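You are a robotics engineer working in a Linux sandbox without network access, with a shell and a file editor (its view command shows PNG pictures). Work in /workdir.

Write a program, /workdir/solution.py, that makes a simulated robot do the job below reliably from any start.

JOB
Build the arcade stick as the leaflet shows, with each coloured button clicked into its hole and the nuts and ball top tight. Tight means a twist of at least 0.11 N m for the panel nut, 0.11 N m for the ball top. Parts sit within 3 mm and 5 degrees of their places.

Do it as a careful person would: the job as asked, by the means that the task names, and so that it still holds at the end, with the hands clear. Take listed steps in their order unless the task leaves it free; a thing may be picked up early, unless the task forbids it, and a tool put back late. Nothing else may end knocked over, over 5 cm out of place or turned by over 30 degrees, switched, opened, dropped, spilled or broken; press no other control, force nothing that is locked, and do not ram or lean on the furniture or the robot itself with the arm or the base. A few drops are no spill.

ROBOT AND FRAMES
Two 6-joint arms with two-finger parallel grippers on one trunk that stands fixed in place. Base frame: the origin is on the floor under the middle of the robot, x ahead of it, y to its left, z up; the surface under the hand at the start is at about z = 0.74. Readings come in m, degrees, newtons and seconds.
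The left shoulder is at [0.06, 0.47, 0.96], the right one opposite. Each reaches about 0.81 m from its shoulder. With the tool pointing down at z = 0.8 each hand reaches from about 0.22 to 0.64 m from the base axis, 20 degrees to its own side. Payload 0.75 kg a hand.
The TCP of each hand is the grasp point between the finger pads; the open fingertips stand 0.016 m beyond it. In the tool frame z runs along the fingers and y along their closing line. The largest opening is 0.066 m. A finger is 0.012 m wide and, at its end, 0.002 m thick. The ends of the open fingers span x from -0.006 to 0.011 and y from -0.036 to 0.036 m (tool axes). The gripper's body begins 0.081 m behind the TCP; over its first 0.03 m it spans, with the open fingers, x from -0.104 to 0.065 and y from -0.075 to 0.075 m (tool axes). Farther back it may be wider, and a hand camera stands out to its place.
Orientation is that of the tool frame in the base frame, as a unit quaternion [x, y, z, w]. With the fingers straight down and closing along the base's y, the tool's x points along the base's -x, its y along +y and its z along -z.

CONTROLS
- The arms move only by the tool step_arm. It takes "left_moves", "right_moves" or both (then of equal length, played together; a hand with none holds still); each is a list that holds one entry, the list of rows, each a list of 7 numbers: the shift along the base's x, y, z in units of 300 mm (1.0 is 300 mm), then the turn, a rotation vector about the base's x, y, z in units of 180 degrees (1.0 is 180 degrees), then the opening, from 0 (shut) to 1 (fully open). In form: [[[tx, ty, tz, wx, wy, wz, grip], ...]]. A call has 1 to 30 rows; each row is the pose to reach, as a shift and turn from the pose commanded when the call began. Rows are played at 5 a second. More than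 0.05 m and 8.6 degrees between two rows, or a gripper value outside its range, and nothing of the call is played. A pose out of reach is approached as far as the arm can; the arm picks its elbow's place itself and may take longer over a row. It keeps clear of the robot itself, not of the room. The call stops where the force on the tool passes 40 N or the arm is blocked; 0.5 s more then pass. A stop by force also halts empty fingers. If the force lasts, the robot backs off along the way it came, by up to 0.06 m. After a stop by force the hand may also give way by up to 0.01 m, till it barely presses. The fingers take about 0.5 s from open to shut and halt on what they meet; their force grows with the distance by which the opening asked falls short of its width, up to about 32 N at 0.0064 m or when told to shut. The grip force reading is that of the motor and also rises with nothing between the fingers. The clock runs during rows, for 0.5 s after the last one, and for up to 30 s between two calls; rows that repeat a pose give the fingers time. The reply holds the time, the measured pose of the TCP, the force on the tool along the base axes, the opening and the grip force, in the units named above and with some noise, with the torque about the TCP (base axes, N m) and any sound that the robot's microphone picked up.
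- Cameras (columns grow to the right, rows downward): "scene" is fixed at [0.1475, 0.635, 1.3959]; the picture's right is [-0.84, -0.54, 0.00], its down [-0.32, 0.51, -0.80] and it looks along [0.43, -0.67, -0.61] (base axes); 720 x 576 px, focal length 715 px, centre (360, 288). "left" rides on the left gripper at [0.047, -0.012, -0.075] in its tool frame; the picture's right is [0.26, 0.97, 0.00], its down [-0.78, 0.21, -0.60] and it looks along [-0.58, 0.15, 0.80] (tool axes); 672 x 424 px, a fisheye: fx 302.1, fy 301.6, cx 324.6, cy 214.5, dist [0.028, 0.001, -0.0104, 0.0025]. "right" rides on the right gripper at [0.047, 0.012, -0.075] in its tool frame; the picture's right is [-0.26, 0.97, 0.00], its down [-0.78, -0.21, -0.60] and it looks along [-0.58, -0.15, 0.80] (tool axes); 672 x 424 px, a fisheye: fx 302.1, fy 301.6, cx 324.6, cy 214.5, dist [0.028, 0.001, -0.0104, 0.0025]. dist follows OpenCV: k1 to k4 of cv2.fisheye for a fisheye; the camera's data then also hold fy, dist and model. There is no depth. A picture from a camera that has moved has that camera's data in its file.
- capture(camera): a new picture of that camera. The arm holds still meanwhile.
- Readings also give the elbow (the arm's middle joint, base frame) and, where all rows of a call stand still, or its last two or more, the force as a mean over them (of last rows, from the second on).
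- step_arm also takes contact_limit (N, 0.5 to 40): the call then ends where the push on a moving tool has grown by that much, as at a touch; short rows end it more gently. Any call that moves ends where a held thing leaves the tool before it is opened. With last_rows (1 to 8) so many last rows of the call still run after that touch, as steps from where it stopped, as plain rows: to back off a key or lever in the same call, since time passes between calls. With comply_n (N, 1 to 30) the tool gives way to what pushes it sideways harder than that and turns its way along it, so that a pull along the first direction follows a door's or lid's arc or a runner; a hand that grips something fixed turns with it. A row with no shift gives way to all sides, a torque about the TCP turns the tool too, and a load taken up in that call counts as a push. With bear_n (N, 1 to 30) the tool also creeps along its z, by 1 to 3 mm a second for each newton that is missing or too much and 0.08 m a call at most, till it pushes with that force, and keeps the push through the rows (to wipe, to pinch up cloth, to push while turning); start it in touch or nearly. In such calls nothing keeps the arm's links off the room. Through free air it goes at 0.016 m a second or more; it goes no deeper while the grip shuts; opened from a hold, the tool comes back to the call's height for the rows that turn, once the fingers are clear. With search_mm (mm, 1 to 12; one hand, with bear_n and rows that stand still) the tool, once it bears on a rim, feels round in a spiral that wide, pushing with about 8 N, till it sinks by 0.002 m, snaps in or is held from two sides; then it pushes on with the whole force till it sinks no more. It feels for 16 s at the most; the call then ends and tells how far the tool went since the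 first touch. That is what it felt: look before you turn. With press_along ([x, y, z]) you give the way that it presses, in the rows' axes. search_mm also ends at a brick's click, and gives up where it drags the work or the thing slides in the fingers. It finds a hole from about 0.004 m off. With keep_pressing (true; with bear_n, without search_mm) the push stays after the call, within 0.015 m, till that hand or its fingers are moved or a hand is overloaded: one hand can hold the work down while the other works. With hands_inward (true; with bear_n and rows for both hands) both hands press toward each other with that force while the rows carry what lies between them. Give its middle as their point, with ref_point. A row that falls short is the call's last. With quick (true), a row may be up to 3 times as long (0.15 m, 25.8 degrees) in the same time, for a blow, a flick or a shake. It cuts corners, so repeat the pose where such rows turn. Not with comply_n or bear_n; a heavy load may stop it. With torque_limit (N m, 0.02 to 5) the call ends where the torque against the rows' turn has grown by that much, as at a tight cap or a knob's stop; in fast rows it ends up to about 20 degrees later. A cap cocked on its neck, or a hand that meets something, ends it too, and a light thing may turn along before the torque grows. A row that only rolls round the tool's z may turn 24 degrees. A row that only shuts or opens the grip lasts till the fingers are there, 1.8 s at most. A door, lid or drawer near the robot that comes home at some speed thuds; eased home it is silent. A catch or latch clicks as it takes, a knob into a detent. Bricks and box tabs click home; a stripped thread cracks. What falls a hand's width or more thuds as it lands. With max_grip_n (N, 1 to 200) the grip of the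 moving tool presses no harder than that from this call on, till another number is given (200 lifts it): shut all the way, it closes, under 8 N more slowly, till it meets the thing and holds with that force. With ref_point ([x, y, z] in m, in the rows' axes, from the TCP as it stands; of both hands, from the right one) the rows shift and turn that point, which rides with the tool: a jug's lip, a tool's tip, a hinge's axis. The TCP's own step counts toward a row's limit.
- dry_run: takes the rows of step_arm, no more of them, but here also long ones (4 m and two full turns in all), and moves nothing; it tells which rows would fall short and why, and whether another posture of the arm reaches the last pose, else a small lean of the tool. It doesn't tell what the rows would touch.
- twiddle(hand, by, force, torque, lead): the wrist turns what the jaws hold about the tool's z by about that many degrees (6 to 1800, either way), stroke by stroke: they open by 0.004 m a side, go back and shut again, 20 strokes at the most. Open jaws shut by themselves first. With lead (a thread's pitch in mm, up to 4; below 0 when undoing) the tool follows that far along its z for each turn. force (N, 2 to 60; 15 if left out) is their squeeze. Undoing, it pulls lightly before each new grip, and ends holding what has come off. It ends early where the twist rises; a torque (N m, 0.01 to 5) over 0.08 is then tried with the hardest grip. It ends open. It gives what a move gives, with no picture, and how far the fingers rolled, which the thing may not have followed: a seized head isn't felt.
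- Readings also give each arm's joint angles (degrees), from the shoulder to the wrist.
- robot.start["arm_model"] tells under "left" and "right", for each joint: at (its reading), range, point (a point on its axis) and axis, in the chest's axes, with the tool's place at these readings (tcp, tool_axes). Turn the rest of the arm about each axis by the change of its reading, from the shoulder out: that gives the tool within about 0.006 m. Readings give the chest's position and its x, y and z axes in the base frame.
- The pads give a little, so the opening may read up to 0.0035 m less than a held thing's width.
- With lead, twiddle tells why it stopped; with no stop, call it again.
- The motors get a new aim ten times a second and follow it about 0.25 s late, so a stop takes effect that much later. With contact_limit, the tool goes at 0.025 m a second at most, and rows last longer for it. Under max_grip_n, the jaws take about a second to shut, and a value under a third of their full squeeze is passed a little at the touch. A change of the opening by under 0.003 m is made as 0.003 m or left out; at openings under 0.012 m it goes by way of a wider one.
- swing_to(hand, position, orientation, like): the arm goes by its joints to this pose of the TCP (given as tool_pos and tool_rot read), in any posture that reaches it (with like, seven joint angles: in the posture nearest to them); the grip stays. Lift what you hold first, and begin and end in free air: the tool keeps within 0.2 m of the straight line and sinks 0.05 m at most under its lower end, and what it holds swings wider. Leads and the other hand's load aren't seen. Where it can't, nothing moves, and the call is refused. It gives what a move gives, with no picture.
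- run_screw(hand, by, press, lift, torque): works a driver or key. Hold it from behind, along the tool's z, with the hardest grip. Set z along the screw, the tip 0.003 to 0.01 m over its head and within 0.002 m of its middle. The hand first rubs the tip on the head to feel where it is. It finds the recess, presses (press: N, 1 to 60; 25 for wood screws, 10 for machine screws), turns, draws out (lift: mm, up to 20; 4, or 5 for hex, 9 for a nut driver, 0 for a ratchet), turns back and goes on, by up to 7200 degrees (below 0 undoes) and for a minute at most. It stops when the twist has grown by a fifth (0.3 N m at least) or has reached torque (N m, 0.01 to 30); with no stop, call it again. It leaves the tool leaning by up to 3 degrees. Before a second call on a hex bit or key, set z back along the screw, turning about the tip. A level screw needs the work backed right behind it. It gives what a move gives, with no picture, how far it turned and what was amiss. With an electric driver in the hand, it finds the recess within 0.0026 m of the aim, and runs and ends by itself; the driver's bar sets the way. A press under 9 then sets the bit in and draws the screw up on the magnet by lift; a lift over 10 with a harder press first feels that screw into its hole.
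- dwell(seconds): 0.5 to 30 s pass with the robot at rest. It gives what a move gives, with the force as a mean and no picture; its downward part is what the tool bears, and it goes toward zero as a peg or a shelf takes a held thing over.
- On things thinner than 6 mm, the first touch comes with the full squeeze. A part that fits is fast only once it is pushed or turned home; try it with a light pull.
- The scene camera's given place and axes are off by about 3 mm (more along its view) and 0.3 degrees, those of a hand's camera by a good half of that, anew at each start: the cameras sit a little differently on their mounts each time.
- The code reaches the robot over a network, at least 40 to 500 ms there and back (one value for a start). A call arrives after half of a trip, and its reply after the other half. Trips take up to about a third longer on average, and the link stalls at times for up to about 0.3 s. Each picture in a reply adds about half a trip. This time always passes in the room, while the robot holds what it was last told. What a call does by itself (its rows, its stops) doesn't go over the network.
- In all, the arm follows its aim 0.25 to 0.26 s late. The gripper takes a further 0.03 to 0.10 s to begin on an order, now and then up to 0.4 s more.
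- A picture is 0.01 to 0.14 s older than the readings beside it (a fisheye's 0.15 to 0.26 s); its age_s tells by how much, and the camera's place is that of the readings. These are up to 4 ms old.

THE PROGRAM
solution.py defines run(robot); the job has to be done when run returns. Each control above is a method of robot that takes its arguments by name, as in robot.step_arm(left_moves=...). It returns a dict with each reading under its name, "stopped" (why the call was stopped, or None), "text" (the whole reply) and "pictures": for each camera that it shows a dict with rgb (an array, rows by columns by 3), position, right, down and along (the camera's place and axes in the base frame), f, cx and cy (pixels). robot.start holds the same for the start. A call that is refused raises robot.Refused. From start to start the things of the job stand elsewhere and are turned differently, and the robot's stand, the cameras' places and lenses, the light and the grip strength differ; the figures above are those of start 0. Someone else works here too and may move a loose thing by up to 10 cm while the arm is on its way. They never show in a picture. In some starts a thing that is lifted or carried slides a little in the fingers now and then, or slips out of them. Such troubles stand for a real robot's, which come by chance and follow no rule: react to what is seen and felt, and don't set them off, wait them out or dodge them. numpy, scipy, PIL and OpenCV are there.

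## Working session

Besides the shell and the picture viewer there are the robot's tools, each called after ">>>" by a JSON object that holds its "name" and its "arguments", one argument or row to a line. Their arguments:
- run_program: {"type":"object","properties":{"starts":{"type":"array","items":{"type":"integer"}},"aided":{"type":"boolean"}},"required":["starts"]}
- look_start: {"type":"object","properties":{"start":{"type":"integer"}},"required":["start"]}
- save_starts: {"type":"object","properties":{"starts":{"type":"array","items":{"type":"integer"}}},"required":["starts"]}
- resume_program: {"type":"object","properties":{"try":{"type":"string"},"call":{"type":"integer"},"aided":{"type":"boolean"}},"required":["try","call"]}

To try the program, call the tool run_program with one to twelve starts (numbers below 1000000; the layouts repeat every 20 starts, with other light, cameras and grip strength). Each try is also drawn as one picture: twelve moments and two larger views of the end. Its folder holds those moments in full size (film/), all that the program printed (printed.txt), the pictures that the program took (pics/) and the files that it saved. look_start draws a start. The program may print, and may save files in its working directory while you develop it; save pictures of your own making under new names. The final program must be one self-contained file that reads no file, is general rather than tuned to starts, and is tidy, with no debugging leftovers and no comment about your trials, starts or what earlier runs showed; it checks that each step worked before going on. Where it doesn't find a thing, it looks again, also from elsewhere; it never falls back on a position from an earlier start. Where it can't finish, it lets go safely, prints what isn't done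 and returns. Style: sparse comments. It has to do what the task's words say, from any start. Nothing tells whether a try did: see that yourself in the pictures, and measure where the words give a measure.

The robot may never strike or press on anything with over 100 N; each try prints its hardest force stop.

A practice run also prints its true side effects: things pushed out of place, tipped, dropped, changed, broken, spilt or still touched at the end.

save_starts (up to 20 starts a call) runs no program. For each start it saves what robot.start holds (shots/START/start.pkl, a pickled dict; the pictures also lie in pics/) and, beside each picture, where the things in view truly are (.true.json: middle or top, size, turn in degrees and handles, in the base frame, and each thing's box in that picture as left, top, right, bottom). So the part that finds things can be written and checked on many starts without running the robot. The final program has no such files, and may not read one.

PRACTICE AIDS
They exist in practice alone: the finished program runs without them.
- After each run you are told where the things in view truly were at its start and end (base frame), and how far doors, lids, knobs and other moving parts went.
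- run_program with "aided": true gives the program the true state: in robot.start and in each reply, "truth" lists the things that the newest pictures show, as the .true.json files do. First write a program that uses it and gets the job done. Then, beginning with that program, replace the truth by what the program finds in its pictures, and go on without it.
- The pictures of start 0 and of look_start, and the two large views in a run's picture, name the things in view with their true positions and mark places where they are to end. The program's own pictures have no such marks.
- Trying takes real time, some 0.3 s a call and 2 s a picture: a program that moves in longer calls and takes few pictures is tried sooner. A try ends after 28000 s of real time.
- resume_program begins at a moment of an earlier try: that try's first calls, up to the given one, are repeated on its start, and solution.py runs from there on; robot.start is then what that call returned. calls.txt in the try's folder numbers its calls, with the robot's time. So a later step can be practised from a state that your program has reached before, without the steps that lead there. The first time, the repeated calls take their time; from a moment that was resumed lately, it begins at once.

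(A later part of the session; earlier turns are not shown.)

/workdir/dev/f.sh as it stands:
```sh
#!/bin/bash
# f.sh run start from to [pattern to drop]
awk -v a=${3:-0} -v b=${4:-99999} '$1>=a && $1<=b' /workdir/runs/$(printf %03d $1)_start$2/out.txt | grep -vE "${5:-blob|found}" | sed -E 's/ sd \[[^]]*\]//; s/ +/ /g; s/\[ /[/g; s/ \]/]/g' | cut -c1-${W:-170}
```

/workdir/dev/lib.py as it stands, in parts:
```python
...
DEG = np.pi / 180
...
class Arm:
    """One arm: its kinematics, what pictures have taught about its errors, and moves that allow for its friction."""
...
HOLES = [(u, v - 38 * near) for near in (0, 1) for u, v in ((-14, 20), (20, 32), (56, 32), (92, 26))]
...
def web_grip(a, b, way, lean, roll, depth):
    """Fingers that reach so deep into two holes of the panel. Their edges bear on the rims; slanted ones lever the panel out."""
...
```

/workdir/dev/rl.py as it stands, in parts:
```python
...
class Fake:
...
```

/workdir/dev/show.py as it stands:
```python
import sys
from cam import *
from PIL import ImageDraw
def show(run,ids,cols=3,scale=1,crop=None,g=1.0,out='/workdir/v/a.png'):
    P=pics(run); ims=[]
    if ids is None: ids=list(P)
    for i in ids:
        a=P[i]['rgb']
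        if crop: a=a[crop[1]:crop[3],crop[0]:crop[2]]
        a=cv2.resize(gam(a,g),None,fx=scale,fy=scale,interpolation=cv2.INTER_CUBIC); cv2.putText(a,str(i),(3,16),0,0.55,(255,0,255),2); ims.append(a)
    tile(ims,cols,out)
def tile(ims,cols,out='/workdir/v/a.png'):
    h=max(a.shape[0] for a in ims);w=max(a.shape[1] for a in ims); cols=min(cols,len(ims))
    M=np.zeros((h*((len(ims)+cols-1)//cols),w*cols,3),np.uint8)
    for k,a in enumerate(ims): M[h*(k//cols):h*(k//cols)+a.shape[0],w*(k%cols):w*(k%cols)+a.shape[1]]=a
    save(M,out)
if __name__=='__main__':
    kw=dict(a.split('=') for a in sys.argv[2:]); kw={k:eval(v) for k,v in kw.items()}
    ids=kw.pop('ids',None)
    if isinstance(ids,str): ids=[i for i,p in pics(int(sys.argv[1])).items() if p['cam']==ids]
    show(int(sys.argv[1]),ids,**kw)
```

>>> {"name": "run_program", "arguments": {
  "starts": [100,104,109,113,101,102,105,106],
  "aided": true
}}

```text
start 100: the program ran to its end; ended at 1118 s after 515 calls; force stops 1, the hardest at 40 N; side effects: none; picture: runs/039_start100/film.png
truly, at the start (base frame, m): encoder board middle [0.45, 0.08, 0.766], turned -90.0 degrees; joystick unit middle [0.371, -0.024, 0.789], turned 121.0 degrees; top panel middle [0.565, 0.228, 0.765], turned 0.0 degrees; shaft sleeve middle [0.662, -0.243, 0.768], turned -132.0 degrees; dust washer middle [0.433, -0.175, 0.761], turned -90.0 degrees; panel nut middle [0.444, -0.274, 0.756], turned 51.0 degrees; panel nut middle [0.499, -0.39, 0.746], turned -75.0 degrees; panel nut middle [0.505, -0.195, 0.756], turned 139.0 degrees; panel nut middle [0.494, -0.296, 0.756], turned 81.0 degrees; blue arcade button middle [0.663, -0.3, 0.765], turned -90.0 degrees; red arcade button middle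 [0.559, -0.246, 0.765], turned -90.0 degrees; yellow arcade button middle [0.427, -0.321, 0.765], turned 91.0 degrees; white arcade button middle [0.559, -0.191, 0.765], turned -56.0 degrees; white arcade button middle [0.452, -0.394, 0.755], turned -95.0 degrees; yellow arcade button middle [0.611, -0.192, 0.765], turned -90.0 degrees; blue arcade button middle [0.672, -0.377, 0.755], turned -144.0 degrees
truly, at the end (base frame, m): encoder board middle [0.527, -0.021, 0.77], turned -89.0 degrees; joystick unit middle [0.576, 0.08, 0.801], turned 91.0 degrees; top panel middle [0.56, 0.019, 0.834], turned -87.0 degrees; shaft sleeve middle [0.662, -0.243, 0.768], turned -132.0 degrees; dust washer middle [0.433, -0.175, 0.761], turned -90.0 degrees; panel nut middle [0.444, -0.274, 0.756], turned 51.0 degrees; panel nut middle [0.499, -0.39, 0.746], turned -75.0 degrees; blue arcade button middle [0.663, -0.3, 0.765], turned -90.0 degrees; yellow arcade button middle [0.427, -0.321, 0.765], turned 91.0 degrees; white arcade button middle [0.452, -0.394, 0.755], turned -95.0 degrees; blue arcade button middle [0.672, -0.377, 0.755], turned -144.0 degrees; red arcade button middle [0.431, -0.03, 0.765], turned 101.0 degrees; ball top middle [0.604, -0.374, 0.756], turned 91.0 degrees; duster middle [0.698, 0.435, 0.763], its own corners [[0.687, 0.523, 0.765], [0.68, 0.437, 0.745], [0.659, 0.379, 0.75], [0.778, 0.437, 0.746]], 19% lying open; rag tub middle [0.69, 0.435, 0.76], turned -90.0 degrees
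the board cannot be set down the way it is held
the panel cannot be set down the way it is held
the panel cannot be set down the way it is held
the panel cannot be set down the way it is held
the panel cannot be set down the way it is held
the panel cannot be set down the way it is held
the panel cannot be set down the way it is held
the left hand does not reach that far
the left hand does not reach that far

start 104: the program ran to its end; ended at 3812 s after 1407 calls; force stops 0; side effects: none; picture: runs/039_start104/film.png
truly, at the start (base frame, m): encoder board middle [0.4, 0.08, 0.766], turned -90.0 degrees; joystick unit middle [0.311, 0.085, 0.788], turned 103.0 degrees; top panel middle [0.515, 0.228, 0.765], turned 0.0 degrees; shaft sleeve middle [0.408, -0.115, 0.768], turned -48.0 degrees; dust washer middle [0.383, -0.175, 0.761], turned -90.0 degrees; panel nut middle [0.457, -0.158, 0.756], turned -86.0 degrees; panel nut middle [0.447, -0.209, 0.756], turned -90.0 degrees; panel nut middle [0.39, -0.309, 0.756], turned -171.0 degrees; panel nut middle [0.447, -0.315, 0.756], turned -90.0 degrees; blue arcade button middle [0.62, -0.396, 0.755], turned -33.0 degrees; red arcade button middle [0.509, -0.246, 0.765], turned -90.0 degrees; yellow arcade button middle [0.531, -0.376, 0.755], turned 159.0 degrees; white arcade button middle [0.563, -0.376, 0.755], turned -67.0 degrees; white arcade button middle [0.445, -0.27, 0.765], turned -157.0 degrees; yellow arcade button middle [0.561, -0.192, 0.765], turned -90.0 degrees; blue arcade button middle [0.613, -0.192, 0.765], turned -90.0 degrees
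truly, at the end (base frame, m): top panel middle [0.523, 0.008, 0.801], turned -89.0 degrees; shaft sleeve middle [0.524, 0.078, 0.82], turned -14.0 degrees; dust washer middle [0.524, 0.078, 0.804], turned -161.0 degrees; panel nut middle [0.46, -0.096, 0.809], turned -63.0 degrees; panel nut middle [0.588, -0.095, 0.809], turned -129.0 degrees; panel nut middle [0.458, 0.112, 0.809], turned 145.0 degrees; panel nut middle [0.586, 0.113, 0.809], turned -47.0 degrees; blue arcade button middle [0.518, -0.048, 0.795], turned 164.0 degrees; red arcade button middle [0.555, -0.012, 0.795], turned -125.0 degrees; yellow arcade button middle [0.517, -0.012, 0.795], turned -86.0 degrees; white arcade button middle [0.505, 0.021, 0.795], turned -3.0 degrees; white arcade button middle [0.55, -0.084, 0.795], turned 164.0 degrees; yellow arcade button middle [0.556, -0.048, 0.795], turned -100.0 degrees; blue arcade button middle [0.543, 0.022, 0.795], turned -39.0 degrees; red arcade button middle [0.512, -0.085, 0.795], turned -69.0 degrees; ball top middle [0.524, 0.078, 0.855], turned 6.0 degrees

start 109: the program ran to its end; ended at 3770 s after 1402 calls; force stops 0; side effects: none; picture: runs/039_start109/film.png
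truly, at the start (base frame, m): encoder board middle [0.35, 0.03, 0.766], turned -90.0 degrees; joystick unit middle [0.336, -0.108, 0.794], turned -15.0 degrees; top panel middle [0.465, 0.178, 0.765], turned 0.0 degrees; dust washer middle [0.333, -0.225, 0.761], turned -90.0 degrees; panel nut middle [0.398, -0.254, 0.756], turned 179.0 degrees; panel nut middle [0.558, -0.432, 0.746], turned 36.0 degrees; panel nut middle [0.445, -0.428, 0.746], turned -45.0 degrees; panel nut middle [0.397, -0.365, 0.756], turned -90.0 degrees; blue arcade button middle [0.563, -0.35, 0.765], turned -90.0 degrees; red arcade button middle [0.459, -0.296, 0.765], turned -90.0 degrees; yellow arcade button middle [0.511, -0.296, 0.765], turned -90.0 degrees; white arcade button middle [0.563, -0.296, 0.765], turned -90.0 degrees; white arcade button middle [0.406, -0.3, 0.765], turned 92.0 degrees; yellow arcade button middle [0.361, -0.425, 0.755], turned 8.0 degrees; blue arcade button middle [0.503, -0.425, 0.755], turned -137.0 degrees; red arcade button middle [0.335, -0.349, 0.765], turned 101.0 degrees
truly, at the end (base frame, m): top panel middle [0.469, -0.035, 0.801], turned -86.0 degrees; shaft sleeve middle [0.466, 0.036, 0.82], turned 24.0 degrees; dust washer middle [0.467, 0.036, 0.804], turned -161.0 degrees; panel nut middle [0.412, -0.142, 0.809], turned -174.0 degrees; panel nut middle [0.526, 0.074, 0.809], turned 28.0 degrees; panel nut middle [0.398, 0.065, 0.809], turned 116.0 degrees; panel nut middle [0.54, -0.134, 0.809], turned 19.0 degrees; blue arcade button middle [0.488, -0.02, 0.795], turned -31.0 degrees; red arcade button middle [0.502, -0.053, 0.795], turned -101.0 degrees; yellow arcade button middle [0.505, -0.089, 0.795], turned -67.0 degrees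; white arcade button middle [0.501, -0.125, 0.795], turned -110.0 degrees; white arcade button middle [0.45, -0.022, 0.795], turned 75.0 degrees; yellow arcade button middle [0.464, -0.055, 0.795], turned -22.0 degrees; blue arcade button middle [0.467, -0.091, 0.795], turned -14.0 degrees; red arcade button middle [0.463, -0.128, 0.795], turned 29.0 degrees; ball top middle [0.466, 0.036, 0.855], turned 55.0 degrees
the right hand does not reach that far
the right hand did not get through: stopped in row 19 (right hand): the held thing left the tool; the commanded pose is now the measured one

start 113: the program ran to its end; ended at 11031 s after 4187 calls; force stops 0; side effects: none; picture: runs/039_start113/film.png
truly, at the start (base frame, m): encoder board middle [0.4, 0.08, 0.766], turned -90.0 degrees; joystick unit middle [0.315, -0.005, 0.784], turned 3.0 degrees; top panel middle [0.515, 0.228, 0.765], turned 0.0 degrees; shaft sleeve middle [0.499, -0.149, 0.768], turned -143.0 degrees; dust washer middle [0.383, -0.175, 0.761], turned -90.0 degrees; panel nut middle [0.428, -0.109, 0.756], turned 63.0 degrees; panel nut middle [0.457, -0.235, 0.756], turned 89.0 degrees; panel nut middle [0.617, -0.385, 0.746], turned 133.0 degrees; panel nut middle [0.417, -0.309, 0.756], turned -135.0 degrees; blue arcade button middle [0.613, -0.3, 0.765], turned -90.0 degrees; red arcade button middle [0.473, -0.361, 0.755], turned 165.0 degrees; yellow arcade button middle [0.532, -0.382, 0.755], turned -50.0 degrees; white arcade button middle [0.444, -0.161, 0.765], turned 94.0 degrees; white arcade button middle [0.509, -0.192, 0.765], turned -90.0 degrees; yellow arcade button middle [0.561, -0.192, 0.765], turned -90.0 degrees; blue arcade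 button middle [0.613, -0.192, 0.765], turned -90.0 degrees
truly, at the end (base frame, m): joystick unit middle [0.527, 0.072, 0.801], turned 85.0 degrees; top panel middle [0.519, 0.002, 0.801], turned -95.0 degrees; shaft sleeve middle [0.381, -0.09, 0.768], turned -172.0 degrees; dust washer middle [0.384, -0.174, 0.761], turned -90.0 degrees; panel nut middle [0.446, -0.095, 0.809], turned 80.0 degrees; panel nut middle [0.573, -0.106, 0.809], turned 17.0 degrees; panel nut middle [0.57, -0.115, 0.835], turned 32.0 degrees; panel nut middle [0.572, -0.11, 0.822], turned -19.0 degrees; blue arcade button middle [0.614, -0.299, 0.765], turned -90.0 degrees; red arcade button middle [0.473, -0.361, 0.755], turned 165.0 degrees; yellow arcade button middle [0.532, -0.382, 0.755], turned -50.0 degrees; white arcade button middle [0.445, -0.16, 0.765], turned 95.0 degrees; white arcade button middle [0.51, -0.191, 0.765], turned -90.0 degrees; yellow arcade button middle [0.562, -0.191, 0.765], turned -90.0 degrees; blue arcade button middle [0.614, -0.191, 0.765], turned -90.0 degrees; red arcade button middle [0.396, -0.358, 0.755], turned -164.0 degrees
the right hand did not get through: stopped in row 1 (right hand): the held thing left the tool; the commanded pose is now the measured one
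the nut does not sit right
the nut does not sit right
the nut cannot be brought to its place
the nut cannot be brought to its place
the nut cannot be brought to its place
the nut cannot be brought to its place
the nut cannot be brought to its place
the nut cannot be brought to its place
the nut cannot be brought to its place
the nut cannot be brought to its place
the nut cannot be brought to its place
the nut cannot be brought to its place
the nut cannot be brought to its place
crash

start 101: the program ran to its end; ended at 3917 s after 1341 calls; force stops 0; side effects: none; picture: runs/039_start101/film.png
truly, at the start (base frame, m): encoder board middle [0.4, 0.08, 0.766], turned -90.0 degrees; joystick unit middle [0.369, -0.037, 0.794], turned 10.0 degrees; top panel middle [0.515, 0.228, 0.765], turned 0.0 degrees; shaft sleeve middle [0.407, -0.323, 0.768], turned -37.0 degrees; dust washer middle [0.383, -0.175, 0.761], turned -90.0 degrees; panel nut middle [0.428, -0.168, 0.756], turned 21.0 degrees; panel nut middle [0.559, -0.377, 0.746], turned -47.0 degrees; panel nut middle [0.405, -0.39, 0.746], turned -38.0 degrees; panel nut middle [0.433, -0.216, 0.756], turned 8.0 degrees; blue arcade button middle [0.61, -0.357, 0.755], turned 94.0 degrees; red arcade button middle [0.461, -0.297, 0.765], turned -62.0 degrees; yellow arcade button middle [0.495, -0.379, 0.755], turned 1.0 degrees; white arcade button middle [0.613, -0.246, 0.765], turned -90.0 degrees; white arcade button middle [0.509, -0.192, 0.765], turned -90.0 degrees; yellow arcade button middle [0.561, -0.192, 0.765], turned -90.0 degrees; blue arcade button middle [0.613, -0.192, 0.765], turned -90.0 degrees
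truly, at the end (base frame, m): top panel middle [0.521, 0.006, 0.801], turned -89.0 degrees; shaft sleeve middle [0.523, 0.077, 0.82], turned 82.0 degrees; dust washer middle [0.523, 0.077, 0.804], turned -8.0 degrees; panel nut middle [0.458, -0.098, 0.809], turned 46.0 degrees; panel nut middle [0.456, 0.11, 0.809], turned -57.0 degrees; panel nut middle [0.584, 0.111, 0.809], turned 43.0 degrees; panel nut middle [0.586, -0.097, 0.809], turned 83.0 degrees; blue arcade button middle [0.516, -0.05, 0.795], turned 130.0 degrees; red arcade button middle [0.51, -0.086, 0.795], turned -41.0 degrees; yellow arcade button middle [0.516, -0.014, 0.795], turned 96.0 degrees; white arcade button middle [0.503, 0.02, 0.795], turned -40.0 degrees; white arcade button middle [0.548, -0.086, 0.795], turned -60.0 degrees; yellow arcade button middle [0.554, -0.05, 0.795], turned -142.0 degrees; blue arcade button middle [0.541, 0.02, 0.795], turned -94.0 degrees; red arcade button middle [0.554, -0.014, 0.795], turned -11.0 degrees; ball top middle [0.523, 0.077, 0.855], turned -132.0 degrees
the right hand does not reach that far

start 102: the program ran to its end; ended at 3034 s after 934 calls; force stops 0; side effects: none; picture: runs/039_start102/film.png
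truly, at the start (base frame, m): encoder board middle [0.35, 0.08, 0.766], turned -90.0 degrees; joystick unit middle [0.306, -0.05, 0.794], turned 67.0 degrees; top panel middle [0.465, 0.228, 0.765], turned 0.0 degrees; shaft sleeve middle [0.504, -0.152, 0.768], turned -178.0 degrees; dust washer middle [0.333, -0.175, 0.761], turned -90.0 degrees; panel nut middle [0.385, -0.175, 0.756], turned 0.0 degrees; panel nut middle [0.397, -0.241, 0.756], turned -33.0 degrees; panel nut middle [0.439, -0.336, 0.756], turned -9.0 degrees; panel nut middle [0.394, -0.303, 0.756], turned -156.0 degrees; blue arcade button middle [0.554, -0.368, 0.755], turned -128.0 degrees; red arcade button middle [0.497, -0.358, 0.755], turned -70.0 degrees; yellow arcade button middle [0.511, -0.246, 0.765], turned -90.0 degrees; white arcade button middle [0.563, -0.246, 0.765], turned -90.0 degrees; white arcade button middle [0.459, -0.192, 0.765], turned -90.0 degrees; yellow arcade button middle [0.511, -0.192, 0.765], turned -90.0 degrees; red arcade button middle [0.419, -0.391, 0.755], turned -149.0 degrees
truly, at the end (base frame, m): encoder board middle [0.446, -0.04, 0.77], turned -85.0 degrees; joystick unit middle [0.487, 0.064, 0.801], turned 95.0 degrees; top panel middle [0.492, -0.006, 0.801], turned -85.0 degrees; shaft sleeve middle [0.505, -0.152, 0.768], turned -178.0 degrees; dust washer middle [0.334, -0.174, 0.761], turned -90.0 degrees; panel nut middle [0.437, -0.115, 0.809], turned 28.0 degrees; panel nut middle [0.564, -0.104, 0.809], turned 54.0 degrees; panel nut middle [0.546, 0.104, 0.809], turned 45.0 degrees; panel nut middle [0.418, 0.092, 0.809], turned 175.0 degrees; blue arcade button middle [0.554, -0.368, 0.755], turned -128.0 degrees; red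 arcade button middle [0.497, -0.358, 0.755], turned -70.0 degrees; yellow arcade button middle [0.512, -0.246, 0.765], turned -90.0 degrees; white arcade button middle [0.564, -0.246, 0.765], turned -90.0 degrees; white arcade button middle [0.46, -0.192, 0.765], turned -90.0 degrees; yellow arcade button middle [0.512, -0.192, 0.765], turned -90.0 degrees; blue arcade button middle [0.564, -0.192, 0.765], turned -90.0 degrees
the left hand did not get through: out of reach
the left hand did not get through: stopped in row 22 (left hand): the held thing left the tool; the commanded pose is now the measured one
the nut sits fast
the left hand did not get through: stopped in row 30 (left hand): the held thing left the tool; the commanded pose is now the measured one
the left hand did not get through: stopped in row 30 (left hand): the held thing left the tool; the commanded pose is now the measured one
the nut sits fast
the left hand did not get through: stopped in row 29 (left hand): the held thing left the tool; the commanded pose is now the measured one
the left hand did not get through: stopped in row 3 (left hand): the held thing left the tool; the commanded pose is now the measured one

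start 105: the program ran to its end; ended at 9529 s after 4188 calls; force stops 0; side effects: none; picture: runs/039_start105/film.png
truly, at the start (base frame, m): encoder board middle [0.4, 0.08, 0.766], turned -90.0 degrees; joystick unit middle [0.311, -0.039, 0.788], turned 76.0 degrees; top panel middle [0.515, 0.228, 0.765], turned 0.0 degrees; shaft sleeve middle [0.402, -0.122, 0.768], turned -81.0 degrees; dust washer middle [0.383, -0.175, 0.761], turned -90.0 degrees; panel nut middle [0.438, -0.17, 0.756], turned 120.0 degrees; panel nut middle [0.454, -0.267, 0.756], turned 134.0 degrees; panel nut middle [0.386, -0.395, 0.746], turned 21.0 degrees; panel nut middle [0.492, -0.338, 0.756], turned -26.0 degrees; blue arcade button middle [0.398, -0.303, 0.765], turned 5.0 degrees; red arcade button middle [0.509, -0.246, 0.765], turned -90.0 degrees; yellow arcade button middle [0.561, -0.246, 0.765], turned -90.0 degrees; white arcade button middle [0.555, -0.367, 0.755], turned -123.0 degrees; white arcade button middle [0.509, -0.192, 0.765], turned -90.0 degrees; yellow arcade button middle [0.561, -0.192, 0.765], turned -90.0 degrees; blue arcade button middle [0.613, -0.192, 0.765], turned -90.0 degrees
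truly, at the end (base frame, m): top panel middle [0.515, 0.003, 0.801], turned -97.0 degrees; shaft sleeve middle [0.402, -0.122, 0.768], turned -81.0 degrees; dust washer middle [0.383, -0.175, 0.761], turned -90.0 degrees; panel nut middle [0.44, -0.092, 0.809], turned 130.0 degrees; panel nut middle [0.567, -0.107, 0.811], turned -128.0 degrees; panel nut middle [0.198, 0.103, 0.052], turned -54.0 degrees; panel nut middle [0.416, -0.081, 0.756], turned -63.0 degrees; blue arcade button middle [0.398, -0.303, 0.765], turned 5.0 degrees; red arcade button middle [0.509, -0.246, 0.765], turned -90.0 degrees; yellow arcade button middle [0.43, -0.211, 0.765], turned -75.0 degrees; white arcade button middle [0.555, -0.367, 0.755], turned -123.0 degrees; white arcade button middle [0.509, -0.192, 0.765], turned -90.0 degrees; yellow arcade button middle [0.561, -0.192, 0.765], turned -90.0 degrees; blue arcade button middle [0.613, -0.192, 0.765], turned -90.0 degrees; red arcade button middle [0.615, -0.353, 0.756], turned 69.0 degrees; ball top middle [0.385, -0.248, 0.766], turned -90.0 degrees
the right hand did not get through: stopped in row 19 (right hand): the held thing left the tool; the commanded pose is now the measured one
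the nut does not sit right
the nut does not go into its place
the nut does not go into its place
the nut cannot be set down the way it is held
the nut does not go into its place
the nut does not go into its place
the nut does not go into its place
the right hand does not reach that far
the nut is not in the fingers as expected
the nut does not go into its place
the fingers missed the nut
the nut does not go into its place
the nut does not go into its place
the nut does not go into its place
the nut does not go into its place
the right hand did not get through: out of reach
the nut cannot be brought to its place
the nut cannot be brought to its place
the nut cannot be brought to its place
the nut cannot be brought to its place
the nut sits fast
the nut sits fast
the nut sits fast

start 106: the program ran to its end; ended at 3262 s after 1269 calls; force stops 0; side effects: none; picture: runs/039_start106/film.png
truly, at the start (base frame, m): encoder board middle [0.35, 0.08, 0.766], turned -90.0 degrees; joystick unit middle [0.3, -0.044, 0.794], turned -152.0 degrees; top panel middle [0.465, 0.228, 0.765], turned 0.0 degrees; shaft sleeve middle [0.514, -0.392, 0.758], turned -78.0 degrees; dust washer middle [0.333, -0.175, 0.761], turned -90.0 degrees; panel nut middle [0.379, -0.126, 0.756], turned -66.0 degrees; panel nut middle [0.569, -0.389, 0.746], turned 5.0 degrees; panel nut middle [0.413, -0.232, 0.756], turned -173.0 degrees; panel nut middle [0.397, -0.365, 0.746], turned 71.0 degrees; blue arcade button middle [0.563, -0.3, 0.765], turned -90.0 degrees; red arcade button middle [0.447, -0.389, 0.755], turned -137.0 degrees; yellow arcade button middle [0.511, -0.246, 0.765], turned -90.0 degrees; white arcade button middle [0.402, -0.283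, 0.765], turned -131.0 degrees; white arcade button middle [0.459, -0.192, 0.765], turned -90.0 degrees; yellow arcade button middle [0.346, -0.37, 0.755], turned 108.0 degrees; blue arcade button middle [0.563, -0.192, 0.765], turned -90.0 degrees
truly, at the end (base frame, m): top panel middle [0.498, -0.013, 0.801], turned -90.0 degrees; shaft sleeve middle [0.499, 0.057, 0.82], turned -100.0 degrees; dust washer middle [0.499, 0.057, 0.804], turned -8.0 degrees; panel nut middle [0.434, -0.117, 0.809], turned -64.0 degrees; panel nut middle [0.561, 0.092, 0.809], turned 92.0 degrees; panel nut middle [0.562, -0.116, 0.809], turned -97.0 degrees; panel nut middle [0.433, 0.091, 0.809], turned -149.0 degrees; blue arcade button middle [0.492, -0.069, 0.795], turned -34.0 degrees; red arcade button middle [0.486, -0.105, 0.795], turned -112.0 degrees; yellow arcade button middle [0.53, -0.069, 0.795], turned -40.0 degrees; white arcade button middle [0.48, 0.001, 0.795], turned -45.0 degrees; white arcade button middle [0.524, -0.105, 0.795], turned -85.0 degrees; yellow arcade button middle [0.492, -0.033, 0.795], turned -127.0 degrees; blue arcade button middle [0.518, 0.001, 0.795], turned -95.0 degrees; red arcade button middle [0.53, -0.033, 0.795], turned -124.0 degrees; ball top middle [0.499, 0.058, 0.855], turned -51.0 degrees
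```

```bash
cd /workdir/dev; W=150 ./f.sh 39 100 200 420 "settle|sink|blob|truth" | head -90
```

```text
200 look left [-75.86 54.45 839.6] innov [-0.21 -0.18 0.27 0.01 -0.13 0.21] n 564 sh 0.53 
208 drawn [-34.18 16.62 0.] [-26.52 18.35 0.69] [8.8 -7.7 -6.6]
214 PLAN board [-149.5 90.3 765.7] t0 s0.62 right cost 3.61 lean 30
218 look right [-137.08 57.22 807.63] innov [-0.07 0.39 0.54 0.27 -0.23 -0.69] n 263 sh 0.58 
218 refit board [-1.13 0.26 0.54 0.13 -0.18 -0.55] n 234 sh 0.67 -> [-150.58 90.56 760.43]
221 at pick err [0.21 -1.01 0.22 -0.34 -0.24 -0.] 0.00021745715362231355
222 shut width 10.9 of 12.0 21.4
224 look right [-137.69 55.15 806.31] innov [0.2 0.55 0.24 -0.08 0.05 -0.27] n 264 sh 0.60 
224 refit board [0.28 0.23 1.62 -0.01 -0.53 -0.11] n 97 sh 0.56 -> [-148.93 90.71 785.78]
224 TROUBLE the board cannot be set down the way it is held
227 look right [-158.02 24.48 790.56] innov [-0.69 0.71 0.11 0.04 -0.11 -0.04] n 120 sh 0.86 
227 refit board [-0.1 -0.15 0.13 0.07 -0.1 -0.12] n 99 sh 0.62 -> [-170.32 60.21 770.21]
234 look right [-157.61 27.41 807.25] innov [-0.03 0.14 0.27 -0.07 0.01 -0.18] n 186 sh 0.80 
234 refit board [2.63 2.92 0.08 -0.04 -0.04 -1.89] n 114 sh 0.43 -> [-167.35 62.9 748.18]
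237 SLOT board [-48. -30.] clock 516.4 real 326 cpu 41 mem 626
237 PLAN board [-167.4 62.9 754.] t0 s0.62 right cost 2.24 lean 25
240 look right [-157.58 28.67 793.36] innov [-0.51 0.17 0.05 0.01 0.01 -0.05] n 129 sh 0.85 
240 refit board [0.38 0.23 0.02 -0.01 -0.04 -0.64] n 105 sh 0.42 -> [-166.96 63.13 748.2]
245 look left [-226.12 62.04 850.38] innov [-1.04 -0.13 -0.82 -0.04 -0.19 0.05] n 427 sh 0.68 
248 look left [-166.38 63.9 868.49] innov [-0.24 0.84 1.15 -0.38 -0.02 -0.6] n 203 sh 0.75 
252 look left [-165.93 120.8 851.86] innov [0.73 0.38 -0.6 -0.09 -0.01 -0.38] n 429 sh 0.62 
252 found board [-168.6 60.3 765.3] t13 s0.61
252 PLAN board [-168.6 60.3 765.3] t13 s0.61 right cost 2.31 lean 25
257 look right [-156.99 25.79 810.3] innov [-0.23 0.01 0.05 -0. -0.02 -0.17] n 201 sh 0.75 
257 refit board [-0.34 0.75 0.45 0.04 0.28 -0.3] n 282 sh 0.69 -> [-168.9 62.31 760.04]
263 at pick err [1.66 0.77 0.47 0.22 -0.41 -0.12] 0.00046886450054228757
264 shut width 10.9 of 12.0 22.5
266 look right [-156.54 25.64 798.14] innov [-0.2 0.13 0.09 0. -0.05 -0.12] n 142 sh 0.85 
266 refit board [1.61 -0.8 0.98 -0.26 -0.08 -0.86] n 109 sh 0.65 -> [-167.7 61.33 784.]
269 look right [-60.25 -44.41 808.67] innov [-1.17 -0.18 -0.17 -0.06 0.02 -0.44] n 368 sh 0.68 
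269 refit board [-0.02 0.04 -0.1 0.07 -0.15 -0.18] n 109 sh 0.62 -> [-73.08 -12.96 787.12]
272 look right [-62.41 -42.92 797.53] innov [-0.11 -0.11 -0.08 0.01 -0.02 -0.07] n 349 sh 0.65 
272 refit board [-0.04 -0.14 0.07 -0.24 -0.01 0.09] n 96 sh 0.55 -> [-74.66 -11.75 775.88]
272 seat 0 off 0.35 [-0.21 -0.22 11.88 -0.44 -0.18 0.08]
282 look right [-62.38 -42.62 822.8] innov [-0.03 -0.15 -0.26 -0.04 -0.05 0.01] n 400 sh 0.73 
282 refit board [0.39 1.13 -0.17 0.16 -0.15 0.1] n 249 sh 0.66 -> [-74.03 -10.39 763.83]
282 sits [0.41 1.15 -0.17 0.16 -0.15 0.1]
282 SLOT panel [0. 0.] clock 619.8 real 372 cpu 46 mem 626
282 PLAN panel [-34.4 237.7 766.] t0 s0.77 left cost 3.68 lean 30
287 look left [-20.81 18.01 834.1] innov [-0.25 -0.91 -0.2 -0.07 -0.04 -0.73] n 330 sh 0.76 
290 look left [-33.34 242.37 801.83] BAD
290 refit panel [-0.84 0.23 -0.22 -0.14 0.07 -0.36] n 440 sh 0.80 -> [-35.23 237.89 764.25]
293 at pick err [-0.63 0.35 -1.19 -0.14 0.28 0.] -0.0011895659742545694
294 shut width 16.2 of 16.3 32.8
296 look left [-35.51 243.37 797.84] BAD
296 refit panel [-0.58 0.44 0.99 2.01 -0.03 -0.6] n 267 sh 0.82 -> [-37.24 238.29 784.77]
296 TROUBLE the panel cannot be set down the way it is held
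299 look left [-34.05 243.08 793.15] BAD
299 refit panel [-0.02 0.1 -0.01 0.4 -0.05 0.02] n 270 sh 0.82 -> [-35.72 237.65 780.19]
306 look left [-34.78 244.09 813.21] BAD
306 refit panel [-1.7 0.99 0.77 -0.25 0.04 0.27] n 454 sh 0.80 -> [-36.7 238.99 764.27]
309 SLOT panel [0. 0.] clock 681.2 real 401 cpu 48 mem 626
309 PLAN panel [-36.7 239. 765.8] t0 s0.77 left cost 3.66 lean 30
312 look left [-21.33 15.3 840.48] innov [0.26 0.1 -0.34 -0.05 -0.01 -0.23] n 340 sh 0.74 
312 refit joystick [-0.12 0.53 -0.04 0.31 -0.09 0.47] n 225 sh 0.68 -> [-22.76 88.57 757.77]
312 sits [1.69 0.11 -0.23 0.4 -0.77 0.44]
312 refit board [0.31 0.08 0.12 0.06 -0.05 0.46] n 103 sh 0.59 -> [-74.13 -11.45 764.12]
312 sits [0.31 0.09 0.12 0.06 -0.05 0.46]
315 look left [-34.69 245.07 800.87] BAD
315 refit panel [0.03 0.13 0.1 -0.02 -0.02 -0.06] n 417 sh 0.81 -> [-36.67 239.12 764.37]
319 at pick err [-0.44 0.48 -1.83 0.06 -0.29 0.11] -0.001833303868472469
320 shut width 16.2 of 16.3 33.1
322 look left [-37.2 244.57 796.72] BAD
322 refit panel [-0.29 0.61 0.44 4.61 0.09 -0.31] n 269 sh 0.78 -> [-38.81 239.57 783.35]
322 TROUBLE the panel cannot be set down the way it is held
325 look left [-34.45 244.32 795.52] BAD
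325 refit panel [0.09 0.51 -0.03 10.86 -0.56 2.51] n 309 sh 0.71 -> [-35.58 238.99 781.04]
334 look left [-31.62 244.74 812.6] innov [-0.02 -0.13 -0.16 -0.03 -0.04 0.05] n 19 sh 0.97 BAD
334 refit panel [1.22 0.27 0.6 0.16 0.08 0.31] n 443 sh 0.79 -> [-33.78 238.27 764.1]
337 SLOT panel [0. 0.] clock 738.9 real 430 cpu 50 mem 626
337 PLAN panel [-33.8 238.3 765.6] t0 s0.77 left cost 3.68 lean 30
340 look left [-22.56 17.41 836.91] innov [0.24 -0.19 0.99 -0.09 -0.02 -0.27] n 340 sh 0.76 
340 refit joystick [0.18 0.16 -0.17 0.07 0.02 -0.19] n 233 sh 0.67 -> [-22.59 88.78 757.6]
340 sits [1.85 0.32 -0.4 0.47 -0.75 0.25]
340 refit board [0.03 -0.18 -0.08 0.28 -0.23 0.05] n 121 sh 0.63 -> [-74.08 -11.6 764.03]
340 sits [0.36 -0.07 0.03 0.34 -0.27 0.51]
343 look left [-31.89 242.93 802.21] BAD
343 refit panel [-0.24 -0.58 0.36 -0.37 -0.03 -0.16] n 423 sh 0.81 -> [-34.03 237.68 764.46]
347 at pick err [-1.34 0.93 -0.32 0.22 0.51 0.14] -0.0003156757751857642
348 shut width 15.7 of 16.3 33.1
350 look left [-34.86 243.11 799.52] BAD
350 refit panel [-0.54 2.06 -0.99 9.13 -5.35 0.6] n 290 sh 0.74 -> [-35.31 239.54 782.29]
350 TROUBLE the panel cannot be set down the way it is held
353 look left [-34.51 247.51 795.45] BAD
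353 refit panel [0.04 0.57 -1. 5.81 -3.89 1.] n 328 sh 0.81 -> [-36.18 242.38 777.21]
360 look left [-31.11 245.38 818.62] innov [-0.09 -0.15 -0.21 0. -0.04 0.07] n 29 sh 0.90 BAD
360 refit panel [-0.37 1.32 0.73 0.2 0.1 -0.03] n 437 sh 0.81 -> [-35.36 239.33 764.23]
363 SLOT panel [0. 0.] clock 792.4 real 459 cpu 52 mem 626
363 PLAN panel [-35.4 239.3 765.7] t0 s0.77 left cost 3.68 lean 30
366 look left [-21.32 17.36 838.84] innov [0.38 0.86 -0.64 -0.17 0.21 -0.34] n 357 sh 0.75 
```

```bash
cd /workdir/dev; python3 - <<'E'
from rl import *
a,b=np.array(HOLES[0]),np.array(HOLES[5])
for lean in (15,20,25,30,35):
    for roll in (0,np.pi):
        print(lean,round(roll),[(d,round(g.width*1e3,1),round(float(g.cost),2)) for d in (10,8,6,4.5) for g in [web_grip(a,b,np.pi/2,lean*DEG,roll,d)]])
print(Arm(Fake(0),'left').links)
E
cat x3.py; grep -h -A12 "PLAN panel" /workdir/runs/039_start{101,104,105,113,109,102,106}/out.txt | grep -E "PLAN|shut|refit panel|drawn" | sed -E 's/ sd \[[^]]*\]//; s/ +/ /g; s/\[ /[/g; s/ \]/]/g' | cut -c1-110; grep -h drawn /workdir/runs/039_start*/out.txt
```

```text
15 0 [(10, np.float64(17.1), 0.01), (8, np.float64(16.4), 0.4), (6, np.float64(15.7), 0.8), (4.5, np.float64(15.3), 1.1)]
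15 3 [(10, np.float64(17.6), 0.3), (8, np.float64(16.9), 0.58), (6, np.float64(16.1), 0.89), (4.5, np.float64(15.6), 1.14)]
20 0 [(10, np.float64(17.2), 0.13), (8, np.float64(16.5), 0.46), (6, np.float64(15.8), 0.82), (4.5, np.float64(15.3), 1.1)]
20 3 [(10, np.float64(18.2), 0.89), (8, np.float64(17.3), 1.02), (6, np.float64(16.4), 1.18), (4.5, np.float64(15.8), 1.32)]
25 0 [(10, np.float64(17.7), 0.51), (8, np.float64(16.8), 0.72), (6, np.float64(16.0), 0.97), (4.5, np.float64(15.5), 1.18)]
25 3 [(10, np.float64(19.0), inf), (8, np.float64(17.9), 1.98), (6, np.float64(16.8), 1.83), (4.5, np.float64(15.9), 1.75)]
30 0 [(10, np.float64(18.4), 1.37), (8, np.float64(17.4), 1.36), (6, np.float64(16.3), 1.37), (4.5, np.float64(15.3), 1.34)]
30 3 [(10, np.float64(20.3), inf), (8, np.float64(18.8), inf), (6, np.float64(17.2), inf), (4.5, np.float64(15.8), 2.34)]
35 0 [(10, np.float64(19.4), inf), (8, np.float64(18.0), inf), (6, np.float64(16.6), 2.2), (4.5, np.float64(15.1), 1.58)]
35 3 [(10, np.float64(22.2), inf), (8, np.float64(20.0), inf), (6, np.float64(17.8), inf), (4.5, np.float64(15.7), inf)]
(np.float64(0.3058113470752843), np.float64(0.30009941686047975), np.float64(0.19972636280671613))

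def run(robot):
    robot = Spy(robot); c = restore(robot); arm = c.left
    part = [p for p in c.parts if p.kind == 'panel'][0]
    a, b = np.array(HOLES[0]), np.array(HOLES[5])
    for lean, roll, depth, force in VARIANTS:
        g = web_grip(a, b, np.pi / 2, lean * DEG, roll * DEG, depth); SQUEEZE['panel'] = force
        try:
            part.checked = True
            T = part.pose @ g.pose
            if arm.room(T) < 0: say('RES unreachable', lean, roll, depth); continue
            if not c.pick(part, arm, g): part = [p for p in c.parts if p.kind == 'panel'][0]; continue
            out = [mmdeg(gap(inv(arm.grasp), g.pose))]; w = [arm.width]
            P = arm.pose
            for k in range(2):
                arm.move(shifted(P, (0, -.03, .03)), .1); arm.move(P, .1); arm.jaws(0, rows=12); c.check_grasp(arm); out.append(mmdeg(gap(inv(arm.grasp), g.pose))); w.append(arm.width)
            e = unit(np.r_[b - a, 0]); f = np.cross(EZ, e)
            say('RES', lean, roll, depth, force, 'half %.1f w %.1f' % (g.half, g.width * 1e3), np.array(w) * 1e3, *[np.array([o[2], o[3:] @ e, o[3:] @ f]).round(1) for o in out])
            goal = frame(c.place(*NESTS['panel']), c.bench.pose[:3, :3])
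            arm.settle(shifted(goal @ inv(arm.grasp), 6 * MM * EZ), 2 * MM, [PAD], 2)
            arm.sink((goal @ inv(arm.grasp))[2, 3] - MM, 2 * MM, 2 * MM)
            c.release(arm); part.pose = goal
        except Trouble as t:
            say('RES', lean, roll, depth, force, 'TROUBLE', t)
            if arm.held: c.release(arm)
            part = [p for p in c.parts if p.kind == 'panel'][0]
            part.pose = frame(c.place(*NESTS['panel']), c.bench.pose[:3, :3])
        c.refit(part, [c.look(arm)], spread((3, 3, 0.3), (0.3, 0.3, 3)), 0.4)
VARIANTS = [(35,0,12,32),(35,0,8,32),(35,0,6,32),(35,0,4.5,32),(35,180,6,32),(35,0,8,12),(45,0,8,32),(45,0,6,32),(45,0,4.5,32),(45,180,5,32),(45,0,6,12),(50,0,5,32),(30,0,8,32),(35,180,12,32)]
262 PLAN panel [-35.1 238.4 765.8] t0 s0.73 left cost 1.44 lean 25
268 refit panel [-0.35 -0.36 -0.03 0.01 -0.04 -0.23] n 409 sh 0.83 -> [-35.45 238.09 764.23]
273 shut width 15.8 of 17.7 21.4
275 refit panel [-0.66 0.07 0.52 0.34 -0.04 -0.07] n 267 sh 0.79 -> [-36.63 237.19 786.46]
306 PLAN panel [-35.6 237.8 765.1] t0 s0.81 left cost 1.49 lean 25
312 refit panel [0.35 0.65 0.63 -0.03 0.02 -0.01] n 417 sh 0.84 -> [-35.22 238.47 764.27]
317 shut width 15.4 of 17.7 32.2
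319 refit panel [-0.19 0.66 1.47 0.27 -0.13 -0.49] n 249 sh 0.79 -> [-36.93 239.4 785.74]
361 PLAN panel [-34.3 237.3 766.5] t0 s0.58 left cost 1.55 lean 25
367 refit panel [-1.48 1.94 -0.66 0.04 0.12 0.08] n 442 sh 0.85 -> [-35.83 239.23 764.33]
372 shut width 15.4 of 17.7 33.0
374 refit panel [0.8 -0.34 0.31 -0.04 -0.16 -0.28] n 276 sh 0.82 -> [-34.68 237.48 785.68]
345 PLAN panel [-34.9 238.1 765.7] t0 s0.67 left cost 1.51 lean 25
351 refit panel [-0.96 0.37 -0.16 0.04 0.01 -0.29] n 406 sh 0.85 -> [-35.81 238.5 764.08]
358 shut width 15.5 of 17.7 32.9
217 PLAN panel [-34. 238. 765.7] t0 s0.76 left cost 1.59 lean 25
223 refit panel [-0.47 1.08 0.15 -0.27 0.12 -0.21] n 426 sh 0.79 -> [-34.47 239.06 764.38]
228 shut width 15.5 of 17.7 32.9
230 refit panel [0.09 0.45 0.67 0.24 -0.16 -0.73] n 261 sh 0.79 -> [-35.16 238.91 784.48]
229 PLAN panel [-34.5 238.3 765.9] t0 s0.80 left cost 1.19 lean 20
237 refit panel [0.39 -0.65 -0.16 -0.03 -0. -0.2] n 403 sh 0.87 -> [-34.11 237.61 764.21]
243 shut width 15.4 of 17.2 22.8
245 refit panel [-0.09 -0.16 0.79 -0.21 -0.07 -0.11] n 269 sh 0.79 -> [-34.54 237.11 787.17]
234 PLAN panel [-34.8 237.6 765.7] t0 s0.75 left cost 1.54 lean 25
242 refit panel [0.18 0.28 -0.18 -0.03 -0.08 0.19] n 432 sh 0.85 -> [-34.63 237.84 764.07]
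246 shut width 15.8 of 17.7 20.6
248 refit panel [-1.11 1.01 0.02 0.6 0.07 -0.54] n 273 sh 0.80 -> [-36.92 237.73 786.86]
251 refit panel [0.01 0.06 0.02 -0.09 -0.66 0.14] n 276 sh 0.80 -> [0. 1.87 863.33]
208 drawn [-34.18  16.62   0.  ] [-26.52  18.35   0.69] [ 8.8 -7.7 -6.6]
256 drawn [-33.61  17.74   0.  ] [-25.46  19.2    0.28] [ 8.2 -6.  -6.1]
300 drawn [-33.41  18.11   0.  ] [-25.33  19.69   0.03] [12.5 -9.9 -5.7]
355 drawn [-33.15  18.58   0.  ] [-24.9   20.53   0.28] [ 9.7 -7.3 -7. ]
211 drawn [-30.77  22.3    0.  ] [-22.24  23.25  -0.13] [ 10.9 -10.6  -2.9]
339 drawn [-33.21  18.47   0.  ] [-24.47  19.12   0.16] [12.9 -9.6  0. ]
```

```bash
cd /workdir/dev; grep -vE "settle|sink|blob|truth|look" /workdir/runs/038_start4/out.txt | sed -E 's/ sd \[[^]]*\]//; s/ +/ /g; s/\[ /[/g; s/ \]/]/g' | cut -c1-120 | head -70
```

```text
252 refit panel [-0.01 -0.15 0.57 -0.08 0. 0.01] n 422 sh 0.84 -> [-35.3 237.68 764.43]
257 at pick err [-0.54 -0.32 -0.06 -0.09 0.21 0.13] -5.84089530327736e-05
258 shut width 17.1 of 20.8 33.3
260 refit panel [0.31 1.26 0.84 9.58 -1.82 -0.27] n 265 sh 0.78 -> [-35.73 238.58 783.91]
264 refit panel [0.09 0.15 -0.01 0.78 -0.45 -0.08] n 264 sh 0.78 -> [-35.63 238.73 781.38]
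268 refit panel [0.3 0.26 -0.01 1.57 -2.03 -0.03] n 268 sh 0.77 -> [-35.87 237.8 782.75]
268 RES 35 0 12 32 half 10.2 w 20.8 [15.7 15.5 15.2] [-0.2 -8.9 -4.3] [-0.1 -9.8 -4.4] [0.1 -12.3 -3.7]
277 refit panel [-0.14 1.14 0.9 -0.1 0.08 0.32] n 447 sh 0.82 -> [-35.15 239.14 764.4]
280 refit panel [-0.26 -0.31 0.07 -0.05 -0.04 -0.02] n 417 sh 0.83 -> [-35.4 238.83 764.47]
284 at pick err [-0.24 -0.49 -0.1 -0.3 -0.06 0.02] -0.00010086718705915043
285 shut width 16.6 of 18.0 33.2
287 refit panel [0.24 -0.11 0.17 0.21 -0.19 -0.74] n 253 sh 0.81 -> [-37.46 239.55 784.36]
291 refit panel [-0.03 0.01 -0.05 0.35 -0.28 -0.03] n 252 sh 0.80 -> [-37.63 240.62 782.25]
295 refit panel [0.05 -0. -0.05 0.23 -0.17 -0.09] n 256 sh 0.80 -> [-38.75 239.91 781.47]
295 RES 35 0 8 32 half 8.4 w 18.0 [16.5 16.5 16.5] [-0.3 -0.5 -0.2] [-0.2 -0.9 -0.2] [-0.1 -1.2 -0.2]
303 refit panel [-0.39 -0.24 0.88 -0.05 -0.06 0.23] n 470 sh 0.83 -> [-35.39 237.76 764.38]
306 refit panel [-0.12 -0.14 0.05 -0.12 0.07 0.08] n 423 sh 0.83 -> [-35.51 237.62 764.43]
309 at pick err [0.14 -0.25 -0.1 0.06 0.07 -0.24] -9.669070781215261e-05
310 shut width 14.1 of 16.6 32.9
312 refit panel [0.12 -0.24 -1.51 -0.78 -0.21 1.28] n 257 sh 0.80 -> [-36.81 238.18 784.86]
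316 refit panel [0.04 -0.07 -0.08 0.02 0.16 0.1] n 258 sh 0.83 -> [-37.36 238.45 783.53]
320 refit panel [-0. 0.01 -0.03 -0.04 0.04 0.03] n 258 sh 0.81 -> [-36.88 238.91 783.67]
320 RES 35 0 6 32 half 7.3 w 16.6 [13.8 13.6 13.6] [1.4 0.5 0.7] [1.4 0.6 0.6] [1.5 0.6 0.6]
327 refit panel [-0.04 -0.05 0.81 0. -0.06 0.11] n 482 sh 0.84 -> [-35.04 237.95 764.31]
330 refit panel [0.2 -0.36 0.29 -0.14 0.04 0.02] n 420 sh 0.84 -> [-34.84 237.6 764.6]
333 at pick err [0.27 -0.67 -0.75 -0.13 -0.16 -0.18] -0.0007466539556857388
334 shut width 13.6 of 15.1 33.3
336 refit panel [0.2 -0.87 -0.89 -0.51 -0.14 1.02] n 259 sh 0.81 -> [-35.43 237.51 786.26]
340 refit panel [-0.01 0. -0.05 -0.15 -0. 0.1] n 261 sh 0.83 -> [-35.51 238.49 784.63]
344 refit panel [-0.01 0. -0.05 -0.17 0. 0.03] n 262 sh 0.82 -> [-35.23 237.69 785.21]
344 RES 35 0 4.5 32 half 5.7 w 15.1 [13.6 13.4 13.4] [0.1 0.3 0.2] [0.2 0.4 0.3] [0.2 0.6 0.4]
352 refit panel [1.27 -0.42 0.86 -0.04 -0.03 -0.03] n 482 sh 0.83 -> [-33.73 237.58 764.36]
356 refit panel [-0.09 0.34 0.28 -0.11 -0.08 -0.05] n 509 sh 0.84 -> [-33.81 237.92 764.64]
360 at pick err [1.05 -0.57 -1. -0.13 -0.09 -0.06] -0.0010012399663675842
361 shut width 17.8 of 17.8 33.1
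363 refit panel [2.02 0.36 -4.38 6.59 1.23 -0.57] n 494 sh 0.81 -> [-30.87 237.38 782.04]
367 refit panel [0.06 -0.08 -0.1 0.31 0.08 -0.09] n 491 sh 0.82 -> [-31.23 238.53 781.87]
371 refit panel [-0. -0. 0. 0.19 0.07 -0.11] n 488 sh 0.82 -> [-30.7 238.15 782.79]
371 RES 35 180 6 32 half 8.3 w 17.8 [12.8 12.6 12.6] [4. -4.5 -5.2] [4.1 -4.7 -5.4] [4.2 -4.8 -5.6]
379 refit panel [1.39 -1.1 0.58 -0.05 -0.16 -0.23] n 505 sh 0.88 -> [-33.6 236.9 764.08]
383 refit panel [-0.28 -0.47 0.39 -0.05 0.16 -0.04] n 423 sh 0.84 -> [-33.88 236.42 764.48]
387 at pick err [-0.11 -0.61 0.48 -0.26 -0.06 0.36] 0.00048472820329870103
388 shut width 17.1 of 18.0 10.4
389 >> step_arm stopped in row 6 (left hand): the held thing left the tool; the commanded pose is now the measured one [
389 RES 35 0 8 12 TROUBLE the left hand did not get through: stopped in row 6 (left hand): the held thing left the tool;
392 refit panel [2.25 0.05 0.77 -0.02 -0.17 0.08] n 457 sh 0.84 -> [-32.75 238.05 764.27]
396 refit panel [-0.17 -0.58 0.04 -0.13 0.14 0.06] n 477 sh 0.79 -> [-32.92 237.47 764.31]
399 at pick err [-0.53 0.34 0.48 -0.21 0.08 0.04] 0.0004835537617796648
400 shut width 13.8 of 20.2 32.4
412 found panel [-32. 237.8 765.] t0 s0.84
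412 RES 45 0 8 32 TROUBLE the fingers missed the panel
413 refit panel [2.9 -0.71 0.14 -0.01 -0.01 0.08] n 370 sh 0.85 -> [-32.1 237.29 763.64]
417 refit panel [-0.18 0.34 0.71 -0.06 0.02 -0.09] n 464 sh 0.82 -> [-32.28 237.63 764.35]
420 at pick err [-1.04 0.57 -0.14 0.13 -0.05 0.21] -0.00014493190398290334
421 shut width 13.4 of 17.1 32.9
423 refit panel [-0.44 0.8 -3.58 13.86 -0.59 -0.96] n 296 sh 0.82 -> [-33.26 239.02 781.31]
424 >> step_arm stopped in row 3 (left hand): the held thing left the tool; the commanded pose is now the measured one [
424 RES 45 0 6 32 TROUBLE the left hand did not get through: stopped in row 3 (left hand): the held thing left the tool;
427 refit panel [9.62 -3.62 0.73 -0.14 -0.11 -5.59] n 361 sh 0.85 -> [-25.38 234.38 764.23]
431 refit panel [-0.16 -0.1 0.35 0.08 0.12 0.11] n 489 sh 0.80 -> [-25.54 234.28 764.58]
436 at pick err [-0.75 -0.03 -0.43 0.16 0.2 0.04] -0.0004328086997433811
437 shut width 13.3 of 15.2 32.9
439 refit panel [-0.6 -0.41 -2.62 12.72 -1.89 -1.07] n 291 sh 0.83 -> [-27.02 235.46 781.15]
440 >> step_arm stopped in row 4 (left hand): the held thing left the tool; the commanded pose is now the measured one [
440 RES 45 0 4.5 32 TROUBLE the left hand did not get through: stopped in row 4 (left hand): the held thing left the too
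443 refit panel [17.03 3.28 0.23 0.04 -0.28 -0.26] n 398 sh 0.20 -> [-17.96 241.3 763.73]
448 refit panel [-8.58 -0.05 0.53 0.21 -0.12 0.12] n 493 sh 0.15 -> [-43.58 237.95 764.03]
459 found panel [-21.7 220.7 765.1] t0 s0.82
463 refit panel [0.03 0.18 0.94 -0.15 0.07 -0.] n 445 sh 0.79 -> [-21.66 220.9 764.59]
466 at pick err [-0.07 0.69 -0.46 0.13 0.03 -0.18] -0.0004621115024164846
```

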